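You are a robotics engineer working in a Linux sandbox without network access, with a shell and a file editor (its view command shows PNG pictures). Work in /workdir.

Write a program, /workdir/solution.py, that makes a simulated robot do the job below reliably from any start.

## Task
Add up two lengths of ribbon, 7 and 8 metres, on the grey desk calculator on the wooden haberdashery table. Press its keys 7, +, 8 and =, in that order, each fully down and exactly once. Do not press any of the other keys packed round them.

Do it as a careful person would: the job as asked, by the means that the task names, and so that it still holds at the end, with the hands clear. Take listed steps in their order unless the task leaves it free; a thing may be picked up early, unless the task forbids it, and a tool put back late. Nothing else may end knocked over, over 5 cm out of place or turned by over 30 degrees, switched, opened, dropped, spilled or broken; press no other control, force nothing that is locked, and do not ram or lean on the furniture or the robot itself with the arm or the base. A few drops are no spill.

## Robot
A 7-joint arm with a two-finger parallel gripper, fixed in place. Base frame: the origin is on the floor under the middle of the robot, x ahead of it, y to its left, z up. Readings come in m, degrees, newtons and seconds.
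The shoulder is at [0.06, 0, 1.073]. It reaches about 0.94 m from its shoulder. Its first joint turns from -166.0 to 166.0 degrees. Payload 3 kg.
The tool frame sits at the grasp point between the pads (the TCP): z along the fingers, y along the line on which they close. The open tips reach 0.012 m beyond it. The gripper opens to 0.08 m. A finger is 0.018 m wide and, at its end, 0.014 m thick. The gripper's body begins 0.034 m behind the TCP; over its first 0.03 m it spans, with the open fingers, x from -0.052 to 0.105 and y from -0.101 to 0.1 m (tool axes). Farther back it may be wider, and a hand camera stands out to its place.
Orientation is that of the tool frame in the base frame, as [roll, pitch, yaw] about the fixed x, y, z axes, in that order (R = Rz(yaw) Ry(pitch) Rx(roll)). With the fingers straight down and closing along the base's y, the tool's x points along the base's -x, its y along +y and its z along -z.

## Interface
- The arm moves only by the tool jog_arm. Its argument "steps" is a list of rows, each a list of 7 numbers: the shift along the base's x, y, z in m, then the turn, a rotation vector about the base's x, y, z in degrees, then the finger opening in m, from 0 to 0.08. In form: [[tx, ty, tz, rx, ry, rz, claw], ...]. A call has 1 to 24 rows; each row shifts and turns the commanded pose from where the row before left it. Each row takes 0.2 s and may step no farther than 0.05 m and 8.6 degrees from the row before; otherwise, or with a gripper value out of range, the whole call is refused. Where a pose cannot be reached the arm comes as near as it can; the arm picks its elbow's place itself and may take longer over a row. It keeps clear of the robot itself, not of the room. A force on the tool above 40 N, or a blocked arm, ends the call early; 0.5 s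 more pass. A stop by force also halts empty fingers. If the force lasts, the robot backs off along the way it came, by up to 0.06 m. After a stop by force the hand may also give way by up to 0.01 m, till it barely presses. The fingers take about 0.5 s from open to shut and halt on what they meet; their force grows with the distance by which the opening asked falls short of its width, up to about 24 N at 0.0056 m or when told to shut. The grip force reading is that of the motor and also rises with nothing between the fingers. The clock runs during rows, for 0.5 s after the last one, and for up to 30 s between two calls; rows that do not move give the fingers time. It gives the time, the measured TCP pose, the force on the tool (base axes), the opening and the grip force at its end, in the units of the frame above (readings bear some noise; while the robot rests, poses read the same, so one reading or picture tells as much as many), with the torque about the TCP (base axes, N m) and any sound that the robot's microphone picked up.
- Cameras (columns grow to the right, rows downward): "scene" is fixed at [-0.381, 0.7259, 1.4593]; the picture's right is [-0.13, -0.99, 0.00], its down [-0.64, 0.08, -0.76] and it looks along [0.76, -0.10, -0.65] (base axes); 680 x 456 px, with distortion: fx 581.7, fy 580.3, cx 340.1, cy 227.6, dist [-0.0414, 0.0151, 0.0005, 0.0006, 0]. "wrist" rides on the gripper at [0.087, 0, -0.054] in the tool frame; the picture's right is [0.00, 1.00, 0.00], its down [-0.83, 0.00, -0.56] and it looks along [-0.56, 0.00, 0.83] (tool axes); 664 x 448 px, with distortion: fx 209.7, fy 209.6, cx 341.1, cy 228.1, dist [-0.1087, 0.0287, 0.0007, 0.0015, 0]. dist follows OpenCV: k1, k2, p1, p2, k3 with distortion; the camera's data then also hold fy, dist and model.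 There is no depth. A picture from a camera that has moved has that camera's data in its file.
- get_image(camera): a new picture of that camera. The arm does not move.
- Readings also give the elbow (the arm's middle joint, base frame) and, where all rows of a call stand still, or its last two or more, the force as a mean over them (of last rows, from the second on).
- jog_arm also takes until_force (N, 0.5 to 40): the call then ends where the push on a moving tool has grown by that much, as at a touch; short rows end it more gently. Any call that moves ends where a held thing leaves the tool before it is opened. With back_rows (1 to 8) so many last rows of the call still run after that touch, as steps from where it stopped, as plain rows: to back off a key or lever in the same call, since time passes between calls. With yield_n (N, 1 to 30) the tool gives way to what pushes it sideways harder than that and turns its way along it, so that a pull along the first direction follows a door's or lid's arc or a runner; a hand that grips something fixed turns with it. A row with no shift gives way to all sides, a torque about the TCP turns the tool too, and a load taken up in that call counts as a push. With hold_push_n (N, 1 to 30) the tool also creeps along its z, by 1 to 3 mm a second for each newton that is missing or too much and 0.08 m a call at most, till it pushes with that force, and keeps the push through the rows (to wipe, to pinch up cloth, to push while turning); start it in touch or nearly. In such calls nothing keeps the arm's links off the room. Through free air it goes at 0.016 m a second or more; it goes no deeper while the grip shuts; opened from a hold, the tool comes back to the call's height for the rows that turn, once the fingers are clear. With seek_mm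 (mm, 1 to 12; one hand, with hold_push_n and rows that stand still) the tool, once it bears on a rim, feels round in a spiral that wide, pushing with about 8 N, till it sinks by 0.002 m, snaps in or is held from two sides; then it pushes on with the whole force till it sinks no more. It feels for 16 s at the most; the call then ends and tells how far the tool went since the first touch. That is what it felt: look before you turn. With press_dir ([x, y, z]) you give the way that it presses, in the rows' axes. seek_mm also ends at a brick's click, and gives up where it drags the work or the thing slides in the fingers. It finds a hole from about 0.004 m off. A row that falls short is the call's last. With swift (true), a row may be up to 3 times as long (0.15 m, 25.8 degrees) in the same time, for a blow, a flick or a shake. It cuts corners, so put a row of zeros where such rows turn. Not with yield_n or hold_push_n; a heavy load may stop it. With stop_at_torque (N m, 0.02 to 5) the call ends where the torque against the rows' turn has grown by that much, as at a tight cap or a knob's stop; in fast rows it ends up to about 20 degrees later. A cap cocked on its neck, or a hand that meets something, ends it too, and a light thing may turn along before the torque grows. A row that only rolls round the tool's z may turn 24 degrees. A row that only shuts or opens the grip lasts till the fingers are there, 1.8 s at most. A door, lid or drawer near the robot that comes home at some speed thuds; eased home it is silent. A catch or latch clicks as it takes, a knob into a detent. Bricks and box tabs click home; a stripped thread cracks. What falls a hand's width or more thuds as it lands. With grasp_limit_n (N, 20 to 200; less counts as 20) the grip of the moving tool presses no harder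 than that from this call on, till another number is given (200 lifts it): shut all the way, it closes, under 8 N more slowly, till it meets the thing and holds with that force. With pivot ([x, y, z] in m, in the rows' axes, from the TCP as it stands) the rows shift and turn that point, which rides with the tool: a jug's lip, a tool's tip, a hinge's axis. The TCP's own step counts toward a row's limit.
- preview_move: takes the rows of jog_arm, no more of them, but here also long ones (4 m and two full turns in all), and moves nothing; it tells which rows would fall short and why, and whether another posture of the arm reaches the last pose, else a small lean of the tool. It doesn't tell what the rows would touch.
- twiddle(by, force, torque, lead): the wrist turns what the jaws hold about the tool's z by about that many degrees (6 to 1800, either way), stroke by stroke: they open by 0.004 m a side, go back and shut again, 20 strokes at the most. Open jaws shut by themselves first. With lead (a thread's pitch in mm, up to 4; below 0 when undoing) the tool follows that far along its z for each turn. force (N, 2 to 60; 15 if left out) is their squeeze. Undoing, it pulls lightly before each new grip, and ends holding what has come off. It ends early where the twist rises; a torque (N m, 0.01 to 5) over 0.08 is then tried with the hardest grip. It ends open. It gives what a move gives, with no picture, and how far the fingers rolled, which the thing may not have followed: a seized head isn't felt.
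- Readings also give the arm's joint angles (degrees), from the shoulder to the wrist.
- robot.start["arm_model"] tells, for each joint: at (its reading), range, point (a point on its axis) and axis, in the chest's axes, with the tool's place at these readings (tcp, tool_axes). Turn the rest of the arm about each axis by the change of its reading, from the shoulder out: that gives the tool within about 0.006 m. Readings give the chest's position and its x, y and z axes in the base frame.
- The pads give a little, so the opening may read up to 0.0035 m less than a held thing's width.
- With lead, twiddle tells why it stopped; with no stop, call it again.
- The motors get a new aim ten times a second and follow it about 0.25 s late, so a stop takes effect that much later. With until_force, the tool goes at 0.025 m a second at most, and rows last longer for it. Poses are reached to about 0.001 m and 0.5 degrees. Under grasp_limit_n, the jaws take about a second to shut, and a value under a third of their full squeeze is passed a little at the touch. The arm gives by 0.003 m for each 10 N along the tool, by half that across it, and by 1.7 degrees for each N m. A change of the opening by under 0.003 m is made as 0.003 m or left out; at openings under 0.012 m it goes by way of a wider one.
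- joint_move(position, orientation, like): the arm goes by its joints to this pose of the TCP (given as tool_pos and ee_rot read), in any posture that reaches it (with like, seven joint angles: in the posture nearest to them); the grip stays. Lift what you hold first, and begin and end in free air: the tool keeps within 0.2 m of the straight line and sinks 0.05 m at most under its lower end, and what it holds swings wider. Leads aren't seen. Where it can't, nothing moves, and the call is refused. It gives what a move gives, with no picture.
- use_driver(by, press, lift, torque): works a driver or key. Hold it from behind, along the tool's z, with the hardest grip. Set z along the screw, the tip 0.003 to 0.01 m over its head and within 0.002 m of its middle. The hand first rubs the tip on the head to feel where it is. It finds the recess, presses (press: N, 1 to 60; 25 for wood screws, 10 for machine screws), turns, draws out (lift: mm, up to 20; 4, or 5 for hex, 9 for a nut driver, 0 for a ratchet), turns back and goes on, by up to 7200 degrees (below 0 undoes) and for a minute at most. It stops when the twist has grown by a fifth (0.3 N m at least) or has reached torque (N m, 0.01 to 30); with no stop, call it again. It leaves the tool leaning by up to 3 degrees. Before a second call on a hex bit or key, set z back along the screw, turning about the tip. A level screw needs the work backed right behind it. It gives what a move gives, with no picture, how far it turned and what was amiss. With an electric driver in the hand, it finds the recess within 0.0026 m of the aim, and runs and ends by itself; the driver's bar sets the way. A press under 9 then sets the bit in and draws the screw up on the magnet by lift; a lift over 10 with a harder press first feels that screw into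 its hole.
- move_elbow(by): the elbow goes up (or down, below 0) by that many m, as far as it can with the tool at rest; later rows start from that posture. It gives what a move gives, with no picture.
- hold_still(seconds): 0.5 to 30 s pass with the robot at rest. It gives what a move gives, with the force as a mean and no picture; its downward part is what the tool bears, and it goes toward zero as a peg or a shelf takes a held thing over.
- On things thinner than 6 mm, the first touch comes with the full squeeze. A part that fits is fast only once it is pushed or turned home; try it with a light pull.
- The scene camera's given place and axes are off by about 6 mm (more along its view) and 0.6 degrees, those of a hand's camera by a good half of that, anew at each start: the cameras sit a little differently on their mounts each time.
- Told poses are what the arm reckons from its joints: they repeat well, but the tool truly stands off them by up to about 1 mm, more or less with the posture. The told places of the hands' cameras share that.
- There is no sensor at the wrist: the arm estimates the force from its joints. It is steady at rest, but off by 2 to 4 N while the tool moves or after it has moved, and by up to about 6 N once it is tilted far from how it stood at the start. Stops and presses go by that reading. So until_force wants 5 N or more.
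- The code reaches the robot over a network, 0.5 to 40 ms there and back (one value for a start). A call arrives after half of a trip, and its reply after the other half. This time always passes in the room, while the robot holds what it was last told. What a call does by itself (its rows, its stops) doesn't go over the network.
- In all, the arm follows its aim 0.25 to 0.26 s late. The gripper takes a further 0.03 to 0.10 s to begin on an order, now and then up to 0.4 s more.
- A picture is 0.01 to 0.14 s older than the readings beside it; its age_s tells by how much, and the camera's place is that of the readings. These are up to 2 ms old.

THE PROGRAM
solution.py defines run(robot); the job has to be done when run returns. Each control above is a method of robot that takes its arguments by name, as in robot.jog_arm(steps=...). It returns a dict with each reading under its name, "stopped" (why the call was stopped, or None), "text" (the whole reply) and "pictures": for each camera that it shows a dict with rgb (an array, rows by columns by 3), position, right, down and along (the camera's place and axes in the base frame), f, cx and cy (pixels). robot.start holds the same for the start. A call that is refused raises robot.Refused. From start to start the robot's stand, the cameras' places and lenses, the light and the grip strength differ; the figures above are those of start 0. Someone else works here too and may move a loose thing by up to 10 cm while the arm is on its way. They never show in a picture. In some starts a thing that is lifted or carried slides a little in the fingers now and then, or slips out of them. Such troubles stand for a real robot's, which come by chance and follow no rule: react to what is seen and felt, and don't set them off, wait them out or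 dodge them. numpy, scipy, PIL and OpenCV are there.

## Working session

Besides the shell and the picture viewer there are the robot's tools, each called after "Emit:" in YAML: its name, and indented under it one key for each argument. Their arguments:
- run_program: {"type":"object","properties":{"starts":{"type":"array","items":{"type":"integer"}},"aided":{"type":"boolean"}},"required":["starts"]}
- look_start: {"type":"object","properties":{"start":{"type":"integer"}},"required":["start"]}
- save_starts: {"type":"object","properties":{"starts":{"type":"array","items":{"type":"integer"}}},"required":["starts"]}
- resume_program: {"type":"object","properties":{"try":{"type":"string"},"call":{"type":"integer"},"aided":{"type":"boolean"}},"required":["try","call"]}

Start 0 reads:
time: 0.0
tool_pos: [0.1579, 0.4682, 1.0533]
ee_rot: [-179.9, 0.0, 179.9]
contact_force: [0.0, 0.0, 0.0]
ft_torque: [0.0, 0.0, 0.0]
width: 0.08
finger_force: 0.0
joint angles: [77.8, -10.6, 0.4, 133.3, 0.1, 57.3, 78.2]
elbow: [0.064, 0.023, 1.3991]
chest position: [-0.0001, -0.0, 1.073]
chest axes: [[1.0, 0.0, 0.0], [0.0, 1.0, 0.0], [0.0, 0.0, 1.0]]
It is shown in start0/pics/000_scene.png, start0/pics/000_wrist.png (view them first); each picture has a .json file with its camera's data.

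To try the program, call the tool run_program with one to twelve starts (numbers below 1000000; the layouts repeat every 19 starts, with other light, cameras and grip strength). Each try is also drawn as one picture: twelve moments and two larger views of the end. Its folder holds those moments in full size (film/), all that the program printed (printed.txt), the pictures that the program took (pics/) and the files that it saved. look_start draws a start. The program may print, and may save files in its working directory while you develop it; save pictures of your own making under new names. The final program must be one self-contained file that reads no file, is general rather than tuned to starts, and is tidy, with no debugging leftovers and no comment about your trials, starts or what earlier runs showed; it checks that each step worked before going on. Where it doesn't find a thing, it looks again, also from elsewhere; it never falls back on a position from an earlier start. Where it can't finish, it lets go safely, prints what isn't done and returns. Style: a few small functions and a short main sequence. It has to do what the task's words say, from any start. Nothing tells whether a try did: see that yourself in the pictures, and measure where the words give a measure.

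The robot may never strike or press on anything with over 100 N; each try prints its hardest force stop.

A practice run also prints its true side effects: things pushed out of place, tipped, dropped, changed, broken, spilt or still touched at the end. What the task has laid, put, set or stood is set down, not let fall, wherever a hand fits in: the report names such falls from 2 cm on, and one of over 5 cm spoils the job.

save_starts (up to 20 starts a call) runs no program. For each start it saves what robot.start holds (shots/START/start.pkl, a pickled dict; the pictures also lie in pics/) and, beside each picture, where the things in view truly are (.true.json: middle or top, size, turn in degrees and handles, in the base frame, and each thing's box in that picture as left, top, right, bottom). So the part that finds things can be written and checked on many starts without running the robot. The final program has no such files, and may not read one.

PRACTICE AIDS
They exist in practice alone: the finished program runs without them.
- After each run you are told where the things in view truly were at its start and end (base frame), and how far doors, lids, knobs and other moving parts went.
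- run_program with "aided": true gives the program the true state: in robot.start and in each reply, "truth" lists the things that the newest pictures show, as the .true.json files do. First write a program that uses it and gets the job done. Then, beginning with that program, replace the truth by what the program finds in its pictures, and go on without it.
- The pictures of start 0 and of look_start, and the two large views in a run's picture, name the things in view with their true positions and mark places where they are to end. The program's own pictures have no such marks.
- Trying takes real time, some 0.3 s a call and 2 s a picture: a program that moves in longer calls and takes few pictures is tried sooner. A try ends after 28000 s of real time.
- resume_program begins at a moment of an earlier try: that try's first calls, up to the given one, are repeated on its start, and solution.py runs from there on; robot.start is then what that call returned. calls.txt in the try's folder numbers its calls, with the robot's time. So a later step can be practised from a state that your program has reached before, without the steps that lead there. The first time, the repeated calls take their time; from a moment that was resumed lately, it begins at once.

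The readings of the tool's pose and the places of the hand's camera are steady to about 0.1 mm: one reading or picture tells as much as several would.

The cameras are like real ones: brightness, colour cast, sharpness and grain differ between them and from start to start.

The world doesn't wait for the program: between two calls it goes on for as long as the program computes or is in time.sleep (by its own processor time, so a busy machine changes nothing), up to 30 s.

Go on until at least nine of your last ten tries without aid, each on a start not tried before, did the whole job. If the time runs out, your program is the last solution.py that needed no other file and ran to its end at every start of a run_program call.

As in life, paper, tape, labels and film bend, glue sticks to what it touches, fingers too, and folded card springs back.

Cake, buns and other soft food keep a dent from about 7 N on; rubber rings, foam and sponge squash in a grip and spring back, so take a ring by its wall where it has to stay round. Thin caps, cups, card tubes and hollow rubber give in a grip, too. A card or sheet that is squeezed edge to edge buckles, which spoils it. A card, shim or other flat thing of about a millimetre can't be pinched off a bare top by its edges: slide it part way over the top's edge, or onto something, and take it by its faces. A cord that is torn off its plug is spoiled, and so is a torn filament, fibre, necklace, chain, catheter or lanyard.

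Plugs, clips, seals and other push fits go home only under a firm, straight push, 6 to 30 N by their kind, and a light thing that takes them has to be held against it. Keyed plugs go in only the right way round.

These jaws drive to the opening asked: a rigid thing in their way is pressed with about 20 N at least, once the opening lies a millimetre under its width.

```bash
cd /workdir; ls -laR . | head -50; cat start0/pics/*.json
```

```text
.:
total 16
drwxr-xr-x  4 agent agent 4096 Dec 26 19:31 .
drwxr-xr-x 22 root  root  4096 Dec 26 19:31 ..
drwxr-xr-x  2 agent agent 4096 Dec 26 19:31 pics
drwxr-xr-x  3 agent agent 4096 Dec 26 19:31 start0

./pics:
total 8
drwxr-xr-x 2 agent agent 4096 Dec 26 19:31 .
drwxr-xr-x 4 agent agent 4096 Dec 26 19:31 ..

./start0:
total 12
drwxr-xr-x 3 agent agent 4096 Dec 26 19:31 .
drwxr-xr-x 4 agent agent 4096 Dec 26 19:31 ..
drwxr-xr-x 2 agent agent 4096 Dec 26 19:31 pics

./start0/pics:
total 872
drwxr-xr-x 2 agent agent   4096 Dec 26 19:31 .
drwxr-xr-x 3 agent agent   4096 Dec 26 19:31 ..
-rw-r--r-- 1 agent agent    277 Jan  1  1970 000_scene.json
-rw-r--r-- 1 agent agent 443839 Jan  1  1970 000_scene.png
-rw-r--r-- 1 agent agent    274 Jan  1  1970 000_wrist.json
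-rw-r--r-- 1 agent agent 429209 Jan  1  1970 000_wrist.png
{"position": [-0.381, 0.7259, 1.4593], "right": [-0.1291, -0.9916, 0.0], "down": [-0.6418, 0.0836, -0.7623], "along": [0.7559, -0.0984, -0.6472], "f": 581.7, "cx": 340.1, "cy": 227.6, "fy": 580.3, "dist": [-0.0414, 0.0151, 0.0005, 0.0006, 0], "model": "radial", "age_s": 0.092}{"position": [0.0713, 0.4679, 1.1064], "right": [0.0013, 1.0, -0.0021], "down": [0.8272, 0.0001, 0.5619], "along": [0.5619, -0.0025, -0.8272], "f": 209.7, "cx": 341.1, "cy": 228.1, "fy": 209.6, "dist": [-0.1087, 0.0287, 0.0007, 0.0015, 0], "model": "radial", "age_s": 0.099}
```

View /workdir/start0/pics/000_scene.png

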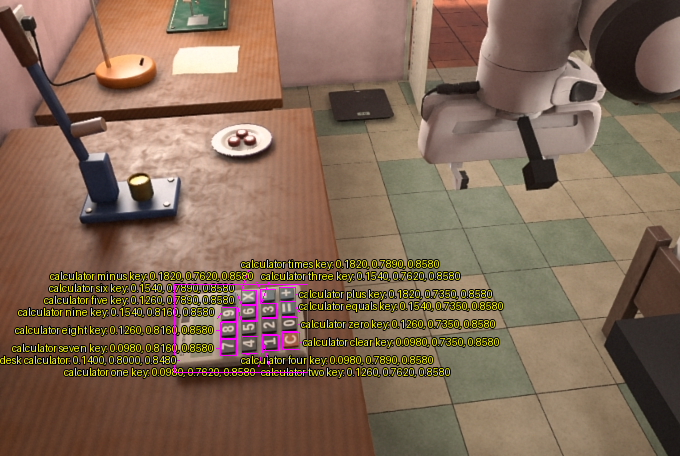

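View /workdir/start0/pics/000_wrist.png

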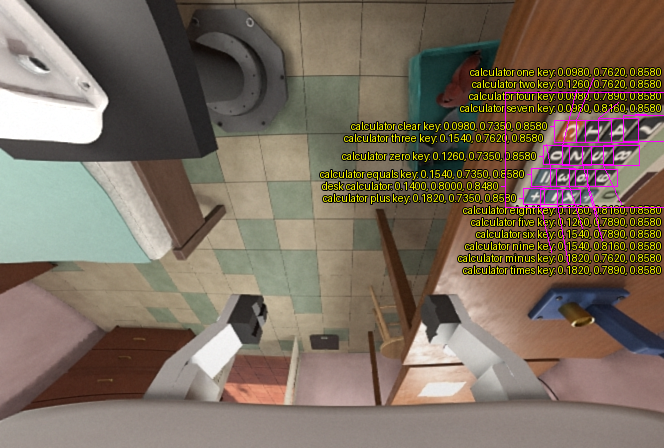

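Emit:
save_starts:
  starts: [0,1,2,3,4,5,6,7,8,9,10,11,12,13,14,15,16,17,18]

```text
shots/0: start.pkl, pics/000_scene.true.json, pics/000_wrist.true.json
shots/1: start.pkl, pics/000_scene.true.json, pics/000_wrist.true.json
shots/2: start.pkl, pics/000_scene.true.json, pics/000_wrist.true.json
shots/3: start.pkl, pics/000_scene.true.json, pics/000_wrist.true.json
shots/4: start.pkl, pics/000_scene.true.json, pics/000_wrist.true.json
shots/5: start.pkl, pics/000_scene.true.json, pics/000_wrist.true.json
shots/6: start.pkl, pics/000_scene.true.json, pics/000_wrist.true.json
shots/7: start.pkl, pics/000_scene.true.json, pics/000_wrist.true.json
shots/8: start.pkl, pics/000_scene.true.json, pics/000_wrist.true.json
shots/9: start.pkl, pics/000_scene.true.json, pics/000_wrist.true.json
shots/10: start.pkl, pics/000_scene.true.json, pics/000_wrist.true.json
shots/11: start.pkl, pics/000_scene.true.json, pics/000_wrist.true.json
shots/12: start.pkl, pics/000_scene.true.json, pics/000_wrist.true.json
shots/13: start.pkl, pics/000_scene.true.json, pics/000_wrist.true.json
shots/14: start.pkl, pics/000_scene.true.json, pics/000_wrist.true.json
shots/15: start.pkl, pics/000_scene.true.json, pics/000_wrist.true.json
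shots/16: start.pkl, pics/000_scene.true.json, pics/000_wrist.true.json
shots/17: start.pkl, pics/000_scene.true.json, pics/000_wrist.true.json
shots/18: start.pkl, pics/000_scene.true.json, pics/000_wrist.true.json
```

```bash
cd /workdir; ls -R shots/0; cat shots/0/pics/000_scene.true.json; echo; python3 -c "
import pickle,numpy as np
s=pickle.load(open('shots/0/start.pkl','rb'))
for k,v in s.items():
    if k=='pictures':
        for c,p in v.items(): print(c,{a:(b.shape if hasattr(b,'shape') else b) for a,b in p.items()})
    else: print(k,':',v)
"; nproc; python3 -c "import cv2,scipy,sys;print(cv2.__version__,scipy.__version__,sys.version)"; pip list 2>/dev/null
```

```text
shots/0:
pics
start.pkl

shots/0/pics:
000_scene.json
000_scene.png
000_scene.true.json
000_wrist.json
000_wrist.png
000_wrist.true.json
{"time_s": 0.0, "things": [{"name": "calculator seven key", "centre": [0.098, 0.816, 0.858], "handles": [[0.098, 0.816, 0.86]], "moves": "slides", "axis": [0.0, 0.0, -1.0], "now": -0.0, "shut_open": [0.0, 0.002], "box": [220, 339, 236, 355]}, {"name": "calculator plus key", "centre": [0.182, 0.735, 0.858], "handles": [[0.182, 0.735, 0.86]], "moves": "slides", "axis": [0.0, 0.0, -1.0], "now": -0.0, "shut_open": [0.0, 0.002], "box": [279, 287, 295, 301]}, {"name": "calculator eight key", "centre": [0.126, 0.816, 0.858], "handles": [[0.126, 0.816, 0.86]], "moves": "slides", "axis": [0.0, 0.0, -1.0], "now": -0.0, "shut_open": [0.0, 0.002], "box": [220, 322, 236, 338]}, {"name": "calculator equals key", "centre": [0.154, 0.735, 0.858], "handles": [[0.154, 0.735, 0.86]], "moves": "slides", "axis": [0.0, 0.0, -1.0], "now": -0.0, "shut_open": [0.0, 0.002], "box": [281, 301, 295, 316]}, {"name": "calculator four key", "centre": [0.098, 0.789, 0.858], "handles": [[0.098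, 0.789, 0.86]], "moves": "slides", "axis": [0.0, 0.0, -1.0], "now": -0.0, "shut_open": [0.0, 0.002], "box": [241, 336, 257, 353]}, {"name": "calculator five key", "centre": [0.126, 0.789, 0.858], "handles": [[0.126, 0.789, 0.86]], "moves": "slides", "axis": [0.0, 0.0, -1.0], "now": -0.0, "shut_open": [0.0, 0.002], "box": [241, 321, 257, 336]}, {"name": "calculator six key", "centre": [0.154, 0.789, 0.858], "handles": [[0.154, 0.789, 0.86]], "moves": "slides", "axis": [0.0, 0.0, -1.0], "now": -0.0, "shut_open": [0.0, 0.002], "box": [241, 305, 256, 320]}, {"name": "calculator nine key", "centre": [0.154, 0.816, 0.858], "handles": [[0.154, 0.816, 0.86]], "moves": "slides", "axis": [0.0, 0.0, -1.0], "now": -0.0, "shut_open": [0.0, 0.002], "box": [221, 307, 236, 321]}, {"name": "calculator zero key", "centre": [0.126, 0.735, 0.858], "handles": [[0.126, 0.735, 0.86]], "moves": "slides", "axis": [0.0, 0.0, -1.0], "now": -0.0, "shut_open": [0.0, 0.002], "box": [281, 317, 297, 331]}, {"name": "calculator two key", "centre": [0.126, 0.762, 0.858], "handles": [[0.126, 0.762, 0.86]], "moves": "slides", "axis": [0.0, 0.0, -1.0], "now": -0.0, "shut_open": [0.0, 0.002], "box": [261, 318, 277, 334]}, {"name": "calculator three key", "centre": [0.154, 0.762, 0.858], "handles": [[0.154, 0.762, 0.86]], "moves": "slides", "axis": [0.0, 0.0, -1.0], "now": -0.0, "shut_open": [0.0, 0.002], "box": [261, 303, 276, 317]}, {"name": "calculator minus key", "centre": [0.182, 0.762, 0.858], "handles": [[0.182, 0.762, 0.86]], "moves": "slides", "axis": [0.0, 0.0, -1.0], "now": -0.0, "shut_open": [0.0, 0.002], "box": [260, 289, 275, 303]}, {"name": "calculator clear key", "centre": [0.098, 0.735, 0.858], "handles": [[0.098, 0.735, 0.86]], "moves": "slides", "axis": [0.0, 0.0, -1.0], "now": -0.0, "shut_open":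 [0.0, 0.002], "box": [282, 332, 299, 349]}, {"name": "calculator one key", "centre": [0.098, 0.762, 0.858], "handles": [[0.098, 0.762, 0.86]], "moves": "slides", "axis": [0.0, 0.0, -1.0], "now": -0.0, "shut_open": [0.0, 0.002], "box": [262, 335, 278, 350]}, {"name": "calculator times key", "centre": [0.182, 0.789, 0.858], "handles": [[0.182, 0.789, 0.86]], "moves": "slides", "axis": [0.0, 0.0, -1.0], "now": -0.0, "shut_open": [0.0, 0.002], "box": [241, 290, 256, 304]}, {"name": "desk calculator", "centre": [0.14, 0.8, 0.848], "size": [0.125, 0.17, 0.016], "yaw": 0.0, "tilt": 0, "foot_top_z": [0.84, 0.856], "box": [174, 284, 307, 372]}]}
stopped : None
text : time: 0.0
tool_pos: [0.1579, 0.4682, 1.0533]
ee_rot: [-179.9, 0.0, 179.9]
contact_force: [0.0, 0.0, 0.0]
ft_torque: [0.0, 0.0, 0.0]
width: 0.08
finger_force: 0.0
joint angles: [77.8, -10.6, 0.4, 133.3, 0.1, 57.3, 78.2]
elbow: [0.064, 0.023, 1.3991]
chest position: [-0.0001, -0.0, 1.073]
chest axes: [[1.0, 0.0, 0.0], [0.0, 1.0, 0.0], [0.0, 0.0, 1.0]]
time : 0.0
tool_pos : [0.1579, 0.4682, 1.0533]
ee_rot : [-179.9, 0.0, 179.9]
contact_force : [0.0, 0.0, 0.0]
ft_torque : [0.0, 0.0, 0.0]
width : 0.08
finger_force : 0.0
joint angles : [77.8, -10.6, 0.4, 133.3, 0.1, 57.3, 78.2]
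elbow : [0.064, 0.023, 1.3991]
chest position : [-0.0001, -0.0, 1.073]
chest axes : [[1.0, 0.0, 0.0], [0.0, 1.0, 0.0], [0.0, 0.0, 1.0]]
scene {'position': (3,), 'right': (3,), 'down': (3,), 'along': (3,), 'f': 581.7, 'cx': 340.1, 'cy': 227.6, 'fy': 580.3, 'dist': (5,), 'model': 'radial', 'age_s': 0.092, 'rgb': (456, 680, 3)}
wrist {'position': (3,), 'right': (3,), 'down': (3,), 'along': (3,), 'f': 209.7, 'cx': 341.1, 'cy': 228.1, 'fy': 209.6, 'dist': (5,), 'model': 'radial', 'age_s': 0.099, 'rgb': (448, 664, 3)}
arm_model : {'at': [77.76, -10.59, 0.41, 133.35, 0.09, 57.32, 78.23], 'range': [[-164.0, 164.0], [-99.0, 99.0], [-164.0, 164.0], [6.0, 174.0], [-164.0, 164.0], [-33.0, 179.0], [-209.0, 119.0]], 'point': [[0.06, 0.0, 0.0], [0.06, 0.0, 0.0], [0.0477, -0.0567, 0.3106], [0.0643, 0.0226, 0.3258], [0.1399, 0.3824, 0.1873], [0.1399, 0.3824, 0.1873], [0.1579, 0.4683, 0.0802]], 'axis': [[0.0, 0.0, 1.0], [-0.9773, 0.2119, 0.0], [-0.0389, -0.1795, 0.983], [-0.9788, 0.2051, -0.0013], [0.1731, 0.8229, -0.5412], [-0.9786, 0.2059, 0.0], [-0.0003, -0.0015, -1.0]], 'slides': [False, False, False, False, False, False, False], 'tcp': [0.1579, 0.4682, -0.0198], 'tool_axes': [[-1.0, 0.002, 0.0003], [0.002, 1.0, -0.0015], [-0.0003, -0.0015, -1.0]]}
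2
4.12.0 1.16.1 3.13.15 (main, Aug  5 2026, 12:25:43) [GCC 15.3.0]
```

```bash
cd /workdir; cat > tools_sheet.py <<'E'
import pickle,numpy as np,cv2,json
ims=[];ws=[]
for i in range(19):
    s=pickle.load(open(f'shots/{i}/start.pkl','rb'))
    a=s['pictures']['scene']['rgb'][...,::-1].copy(); b=s['pictures']['wrist']['rgb'][...,::-1].copy()
    print(i,a.shape,b.shape,np.round(s['tool_pos'],3),s['ee_rot'],np.round(s['pictures']['scene']['position'],2),s['pictures']['scene']['f'],s['pictures']['wrist']['f'])
    for x,l in((a,ims),(b,ws)):
        x=cv2.resize(x,(500,335),interpolation=cv2.INTER_AREA);cv2.putText(x,str(i),(5,25),0,.9,(0,255,255),2);l.append(x)
for l,n in((ims,'scene'),(ws,'wrist')):
    l.append(l[0]*0)
    cv2.imwrite(f'pics/all_{n}.png',np.vstack([np.hstack(l[r*4:r*4+4]) for r in range(5)]))
E
python3 tools_sheet.py
```

```text
0 (456, 680, 3) (448, 664, 3) [0.158 0.468 1.053] [-179.9, 0.0, 179.9] [-0.38  0.73  1.46] 581.7 209.7
1 (456, 680, 3) (448, 664, 3) [-0.154  0.364  1.078] [-180.0, 0.0, -180.0] [0.35 0.86 1.62] 466.5 209.7
2 (456, 680, 3) (448, 664, 3) [-0.178  0.362  1.056] [-180.0, 0.0, -180.0] [0.28 0.97 1.56] 505.6 209.7
3 (456, 680, 3) (448, 664, 3) [0.178 0.43  1.12 ] [180.0, 0.0, -180.0] [-0.41  0.67  1.45] 581.7 209.7
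4 (456, 680, 3) (448, 664, 3) [-0.146  0.463  1.122] [180.0, 0.0, 180.0] [0.63 0.42 1.38] 581.7 209.7
5 (456, 680, 3) (448, 664, 3) [-0.121  0.47   1.084] [179.9, 0.0, 179.9] [-0.45  0.75  1.49] 581.7 209.7
6 (456, 680, 3) (448, 664, 3) [0.375 0.272 1.15 ] [180.0, 0.0, -180.0] [-0.19  0.92  1.58] 453.6 209.7
7 (456, 680, 3) (448, 664, 3) [0.137 0.349 1.114] [-180.0, 0.0, -180.0] [0.74 0.7  1.38] 581.7 209.7
8 (456, 680, 3) (448, 664, 3) [-0.166  0.456  1.071] [180.0, 0.0, 180.0] [0.43 0.19 1.4 ] 581.7 209.7
9 (456, 680, 3) (448, 664, 3) [0.16  0.341 1.044] [179.9, -0.1, 179.9] [-0.34  0.68  1.57] 581.7 209.7
10 (456, 680, 3) (448, 664, 3) [0.218 0.418 1.126] [179.9, 0.0, 180.0] [-0.19  1.03  1.39] 581.7 209.7
11 (456, 680, 3) (448, 664, 3) [0.366 0.345 1.075] [-180.0, 0.0, 180.0] [0.67 0.87 1.47] 581.7 209.7
12 (456, 680, 3) (448, 664, 3) [0.342 0.344 1.097] [-180.0, 0.0, 180.0] [-0.34  0.45  1.5 ] 581.7 209.7
13 (456, 680, 3) (448, 664, 3) [-0.207  0.346  1.075] [-179.9, 0.0, -180.0] [0.55 0.21 1.43] 581.7 209.7
14 (456, 680, 3) (448, 664, 3) [-0.177  0.37   1.114] [180.0, 0.0, -180.0] [0.5  0.23 1.44] 581.7 209.7
15 (456, 680, 3) (448, 664, 3) [0.269 0.491 1.133] [180.0, 0.0, 180.0] [-0.08  1.06  1.43] 568.4 209.7
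16 (456, 680, 3) (448, 664, 3) [0.148 0.4   1.127] [180.0, 0.0, 180.0] [0.4  0.98 1.49] 581.7 209.7
17 (456, 680, 3) (448, 664, 3) [-0.015  0.497  1.089] [179.9, 0.0, -179.9] [0.6  0.84 1.42] 581.7 209.7
18 (456, 680, 3) (448, 664, 3) [-0.197  0.36   1.109] [-179.9, 0.0, 180.0] [0.64 0.61 1.37] 581.7 209.7
```

View /workdir/pics/all_scene.png

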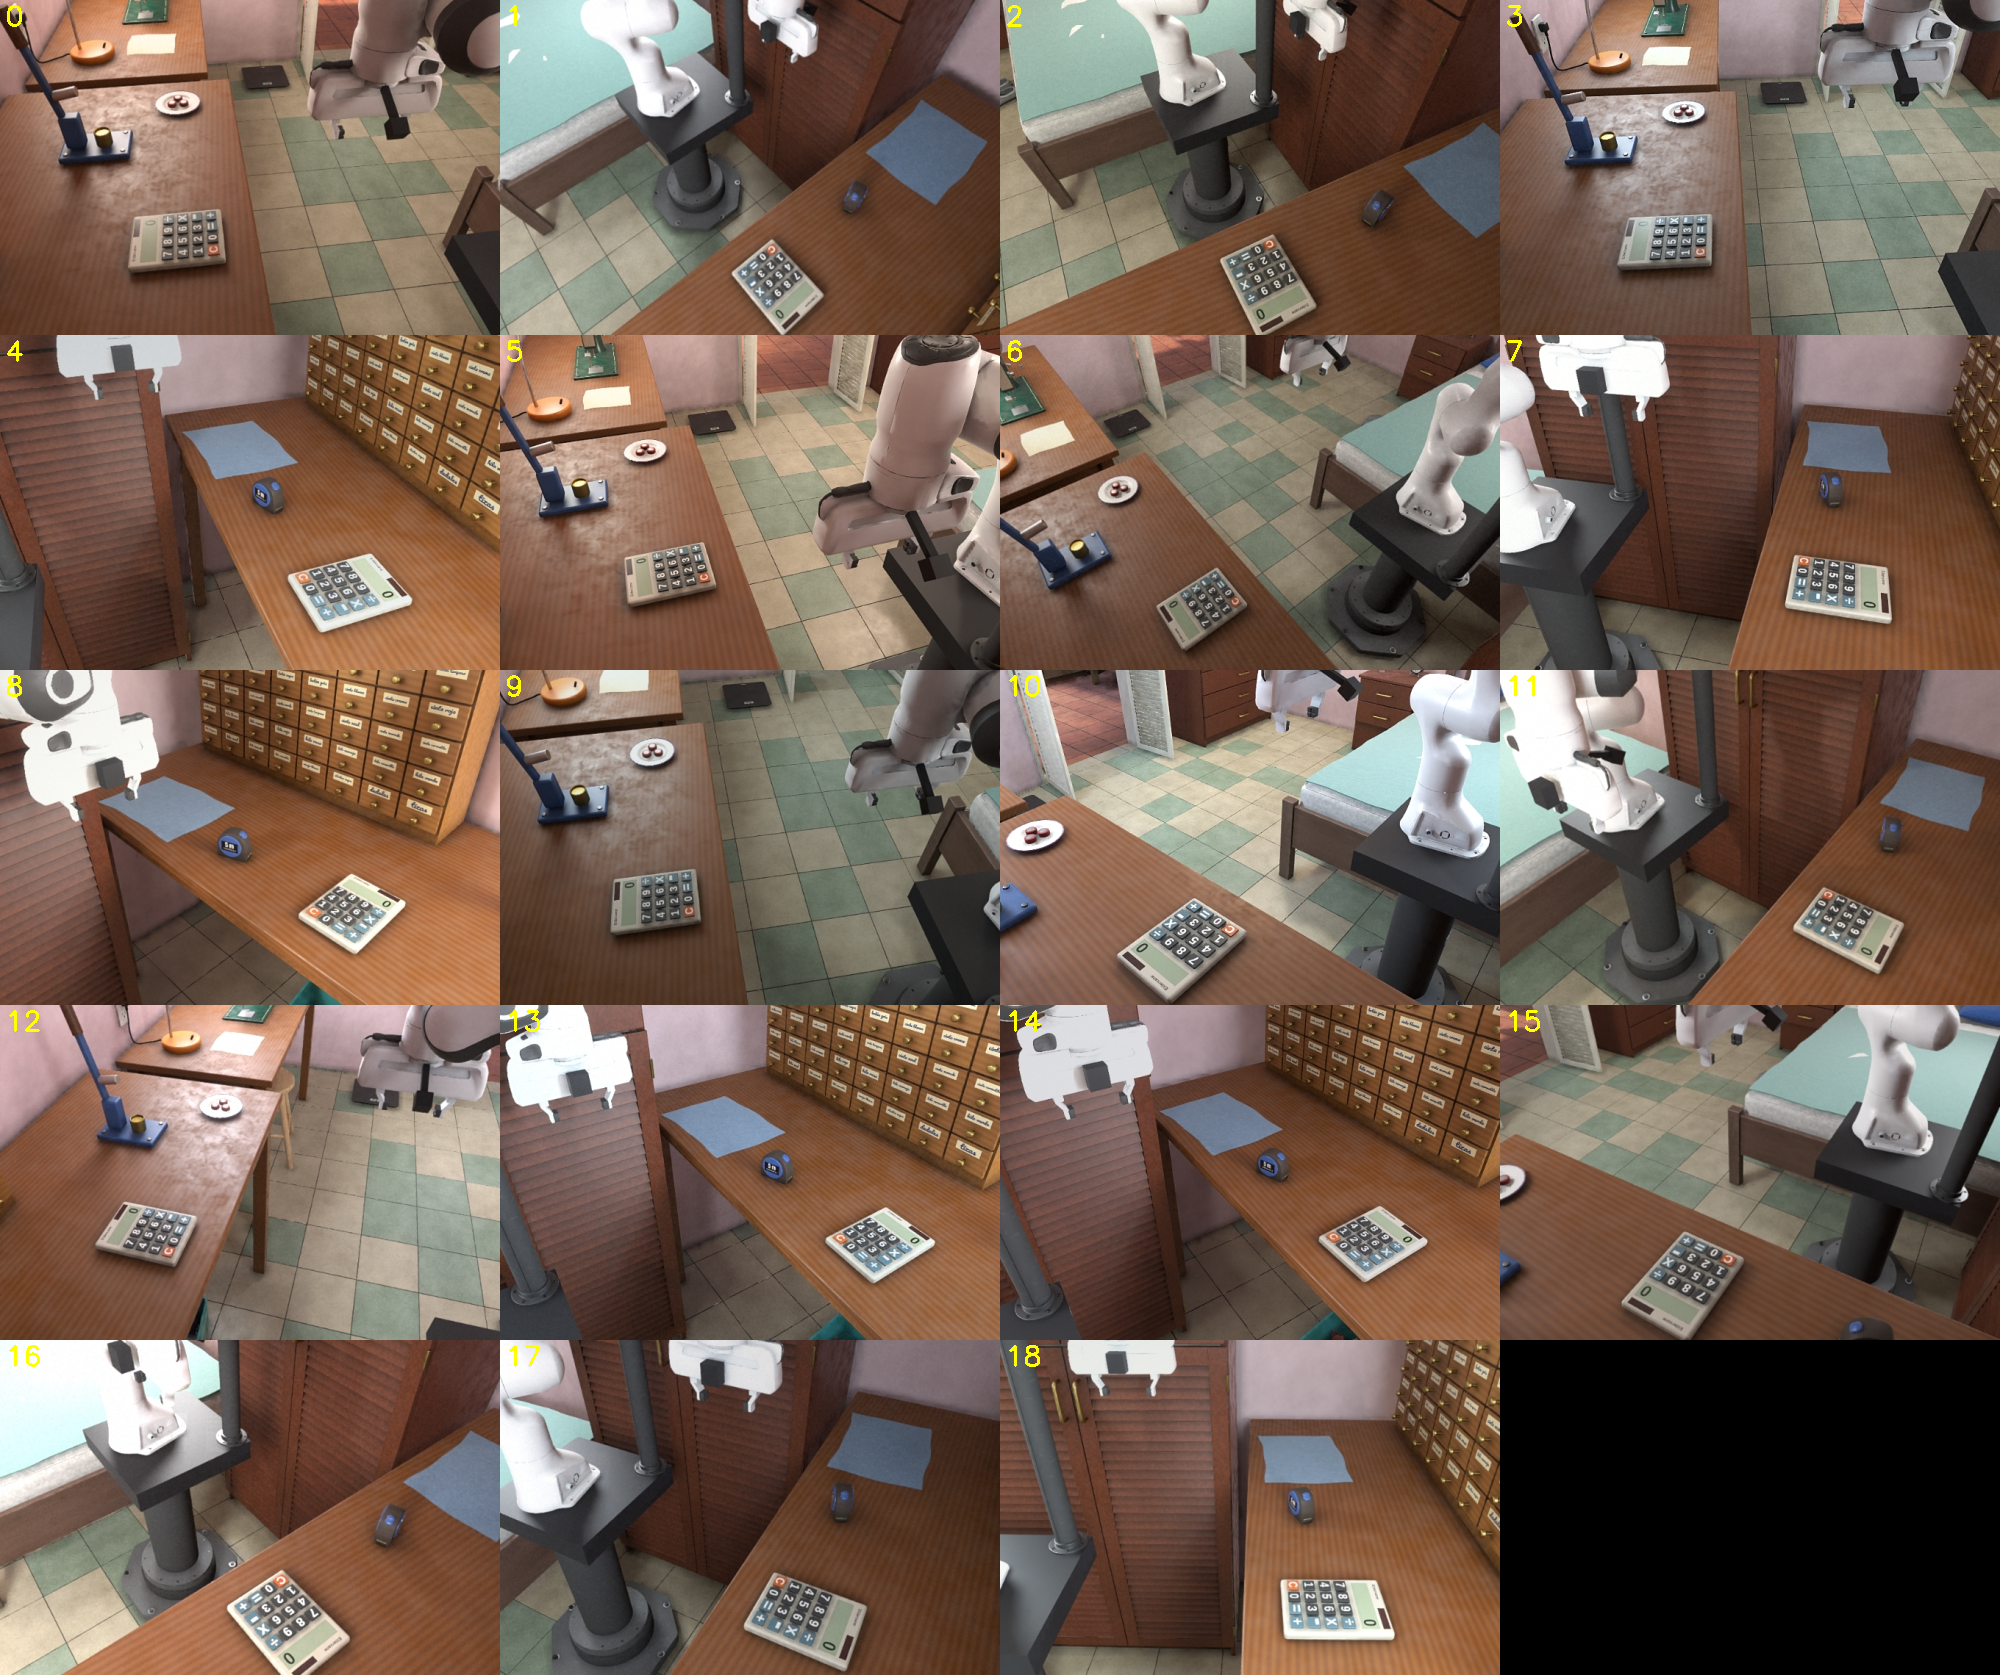

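View /workdir/pics/all_wrist.png

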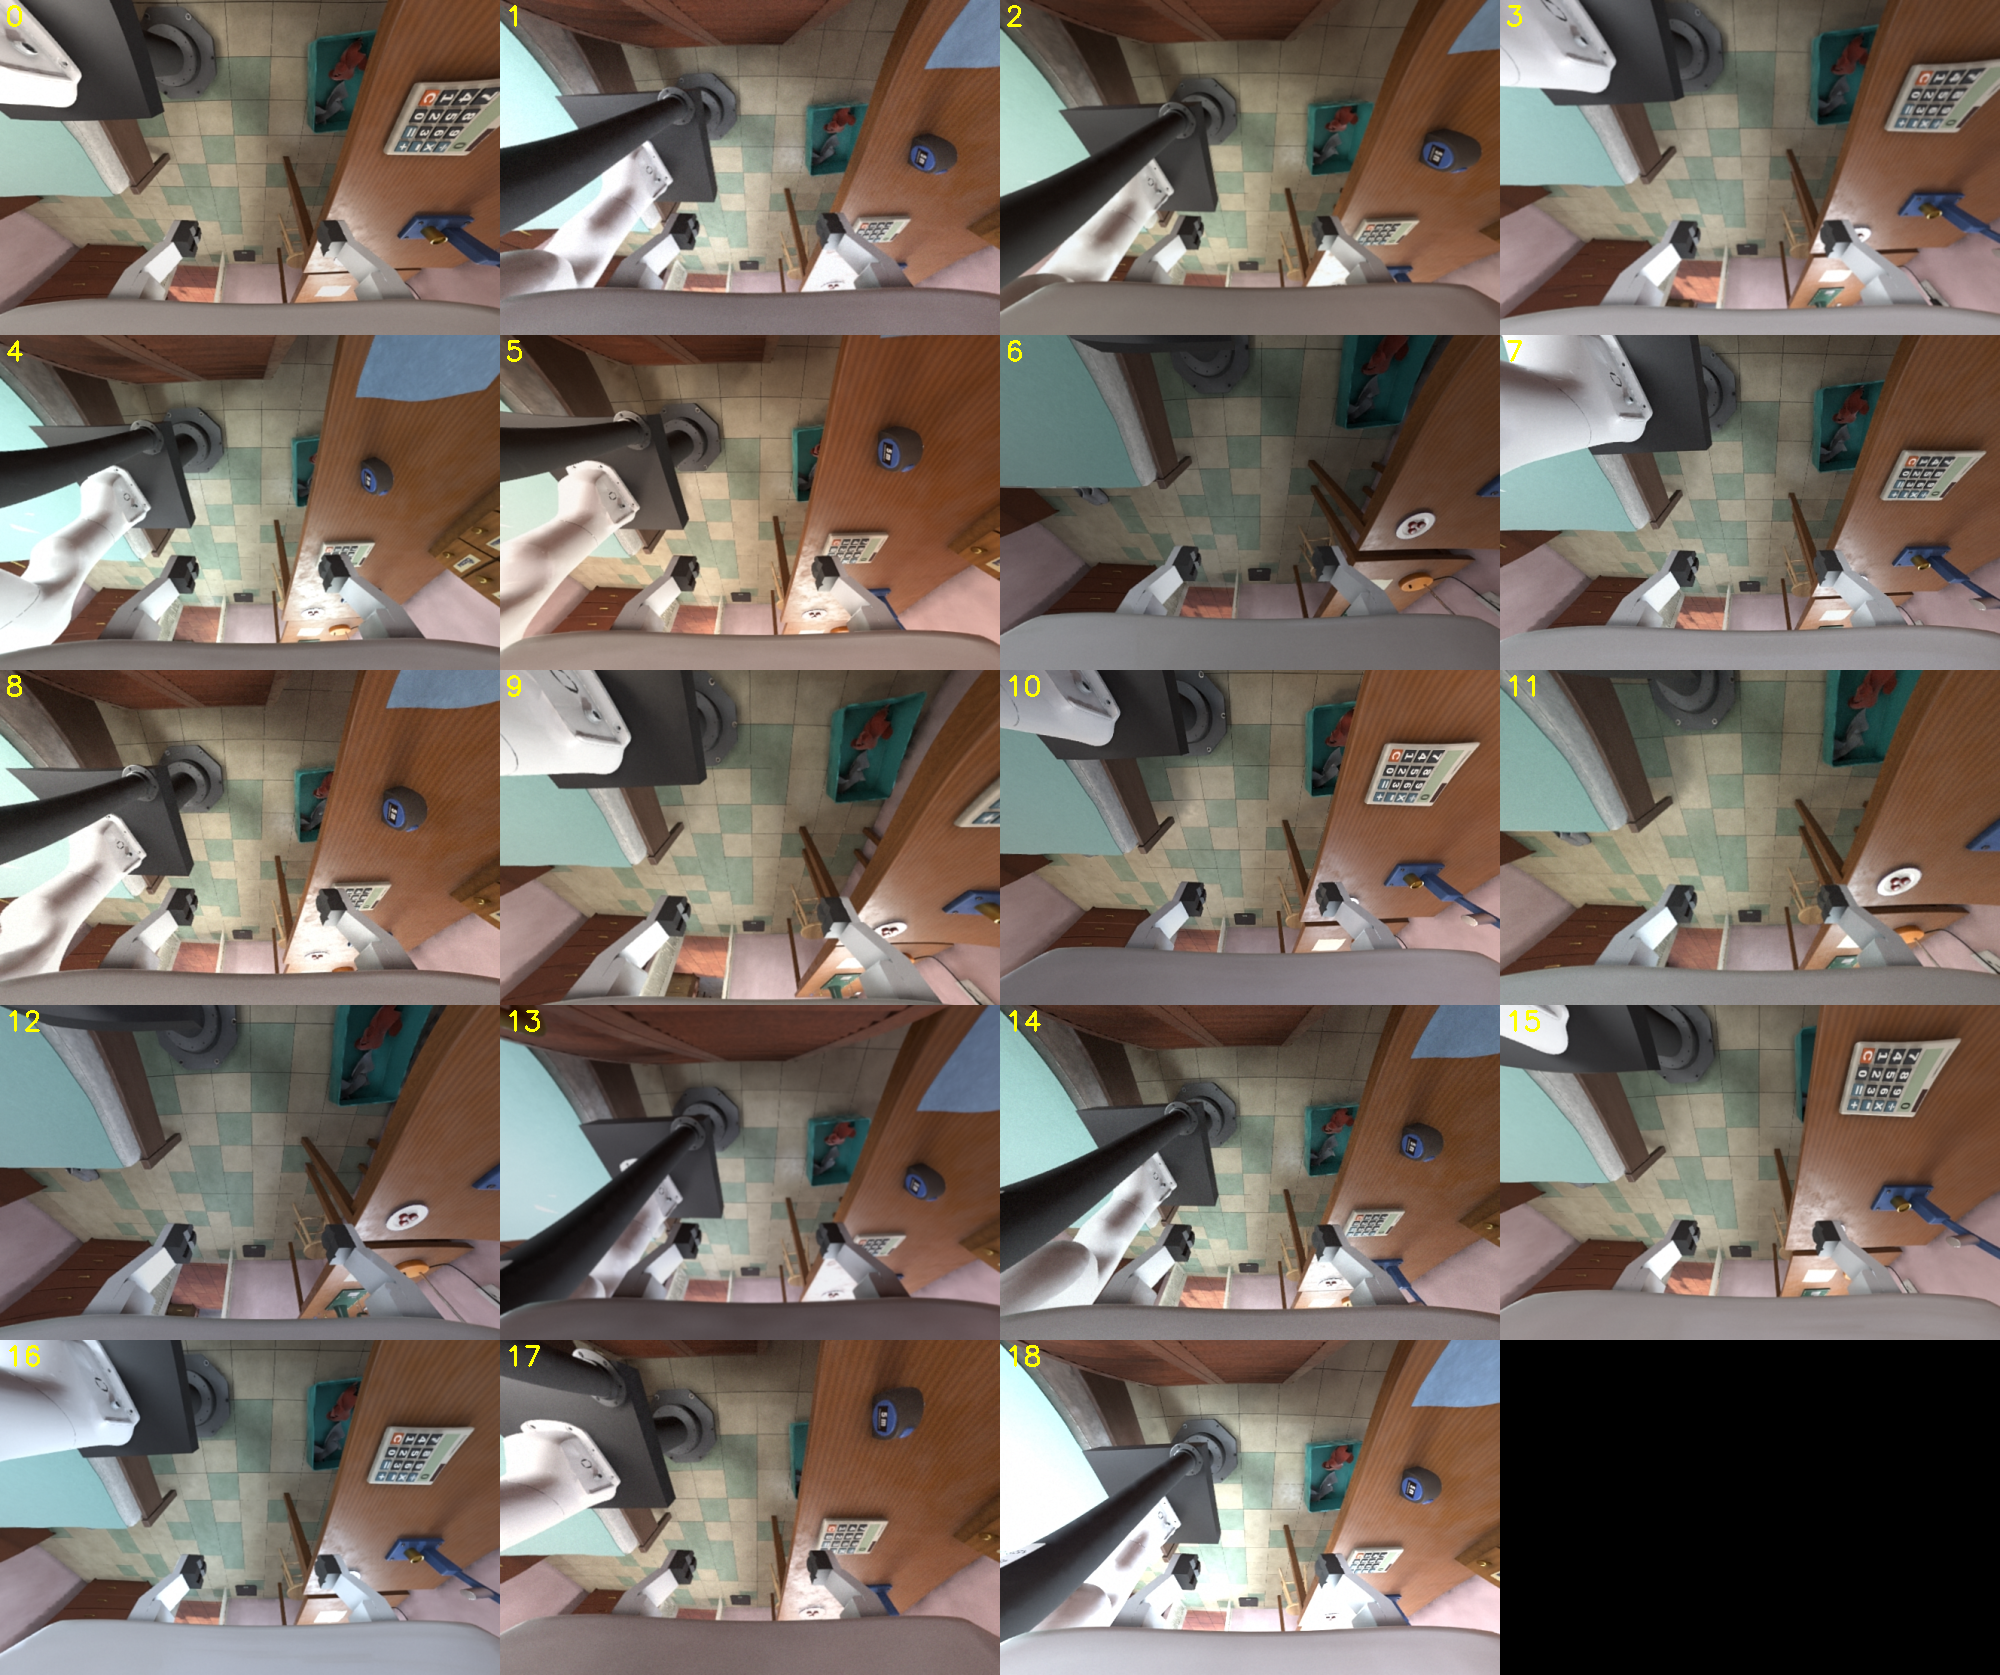

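```bash
cd /workdir; python3 -c "
import json
for i in range(19):
    t=json.load(open(f'shots/{i}/pics/000_scene.true.json'))['things']
    d={x['name']:x for x in t}
    c=d.get('desk calculator')
    print(i,len(t),c and (c['centre'],c['size'],c['yaw'],c['tilt'],c['foot_top_z'],c['box']),[ (k,d.get('calculator '+k+' key',{}).get('handles')) for k in ('seven','plus')],[n for n in d if 'calculator' not in n])
"
```

```text
0 16 ([0.14, 0.8, 0.848], [0.125, 0.17, 0.016], 0.0, 0, [0.84, 0.856], [174, 284, 307, 372]) [('seven', [[0.098, 0.816, 0.86]]), ('plus', [[0.182, 0.735, 0.86]])] []
1 14 None [('seven', [[0.148, 0.766, 0.86]]), ('plus', [[0.232, 0.685, 0.86]])] ['linen cupboard right drawer', 'tape measure']
2 14 None [('seven', [[0.098, 0.766, 0.86]]), ('plus', [[0.182, 0.685, 0.86]])] ['tape measure', 'linen cupboard right drawer']
3 15 None [('seven', [[0.098, 0.816, 0.86]]), ('plus', [[0.182, 0.735, 0.86]])] []
4 14 None [('seven', [[0.148, 0.766, 0.86]]), ('plus', [[0.232, 0.685, 0.86]])] ['tape measure', 'linen cupboard right drawer']
5 16 ([0.14, 0.75, 0.848], [0.125, 0.17, 0.016], 0.0, 0, [0.84, 0.856], [168, 282, 294, 371]) [('seven', [[0.098, 0.766, 0.86]]), ('plus', [[0.182, 0.685, 0.86]])] ['tape measure']
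6 12 None [('seven', [[0.098, 0.816, 0.86]]), ('plus', [[0.182, 0.735, 0.86]])] []
7 14 None [('seven', [[0.148, 0.766, 0.86]]), ('plus', [[0.232, 0.685, 0.86]])] []
8 16 None [('seven', [[0.098, 0.766, 0.86]]), ('plus', [[0.182, 0.685, 0.86]])] ['tape measure', 'linen cupboard right drawer']
9 13 None [('seven', [[0.098, 0.816, 0.86]]), ('plus', [[0.182, 0.735, 0.86]])] []
10 16 ([0.19, 0.75, 0.848], [0.125, 0.17, 0.016], 0.0, 0, [0.84, 0.856], [159, 311, 335, 455]) [('seven', [[0.148, 0.766, 0.86]]), ('plus', [[0.232, 0.685, 0.86]])] []
11 12 None [('seven', [[0.098, 0.766, 0.86]]), ('plus', [[0.182, 0.685, 0.86]])] []
12 12 None [('seven', [[0.098, 0.816, 0.86]]), ('plus', [[0.182, 0.735, 0.86]])] []
13 14 None [('seven', [[0.148, 0.766, 0.86]]), ('plus', [[0.232, 0.685, 0.86]])] ['linen cupboard right drawer', 'tape measure']
14 14 None [('seven', [[0.098, 0.766, 0.86]]), ('plus', [[0.182, 0.685, 0.86]])] ['linen cupboard right drawer', 'tape measure']
15 16 None [('seven', [[0.148, 0.766, 0.86]]), ('plus', [[0.232, 0.685, 0.86]])] []
16 16 ([0.14, 0.75, 0.848], [0.125, 0.17, 0.016], 0.0, 0, [0.84, 0.856], [309, 313, 476, 461]) [('seven', [[0.098, 0.766, 0.86]]), ('plus', [[0.182, 0.685, 0.86]])] []
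17 16 ([0.19, 0.75, 0.848], [0.125, 0.17, 0.016], 0.0, 0, [0.84, 0.856], [332, 316, 499, 451]) [('seven', [[0.148, 0.766, 0.86]]), ('plus', [[0.232, 0.685, 0.86]])] ['tape measure']
18 14 None [('seven', [[0.098, 0.766, 0.86]]), ('plus', [[0.182, 0.685, 0.86]])] ['linen cupboard right drawer', 'tape measure']
```

```bash
cd /workdir; cat > tools_rect.py <<'E'
import pickle,numpy as np,cv2,json
def proj(p,P):
    R=np.array([p['right'],p['down'],p['along']]);c=(P-p['position'])@R.T
    x=c[...,0]/c[...,2];y=c[...,1]/c[...,2];k1,k2,p1,p2,k3=p['dist'];r=x*x+y*y;g=1+k1*r+k2*r*r+k3*r**3
    return np.stack([p['f']*(x*g+2*p1*x*y+p2*(r+2*x*x))+p['cx'],p['fy']*(y*g+p1*(r+2*y*y)+2*p2*x*y)+p['cy']],-1)
out=[]
for i in range(19):
    s=pickle.load(open(f'shots/{i}/start.pkl','rb'))
    t={x['name']:x for x in json.load(open(f'shots/{i}/pics/000_scene.true.json'))['things']}
    c=np.array(t['calculator seven key']['handles'][0])+[.042,-.016,0]
    u,v=np.meshgrid(np.arange(-.09,.09,.0005),-np.arange(-.11,.11,.0005))
    P=np.stack([u+c[0],v+c[1],u*0+.86],-1)
    m=proj(s['pictures']['scene'],P).astype('f4')
    out.append(cv2.remap(s['pictures']['scene']['rgb'][...,::-1].copy(),m[...,0],m[...,1],cv2.INTER_CUBIC))
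out.append(out[0]*0)
cv2.imwrite('pics/rect.png',np.vstack([np.hstack(out[r*5:r*5+5]) for r in range(4)]))
E
python3 tools_rect.py
```

```text
(no output)
```

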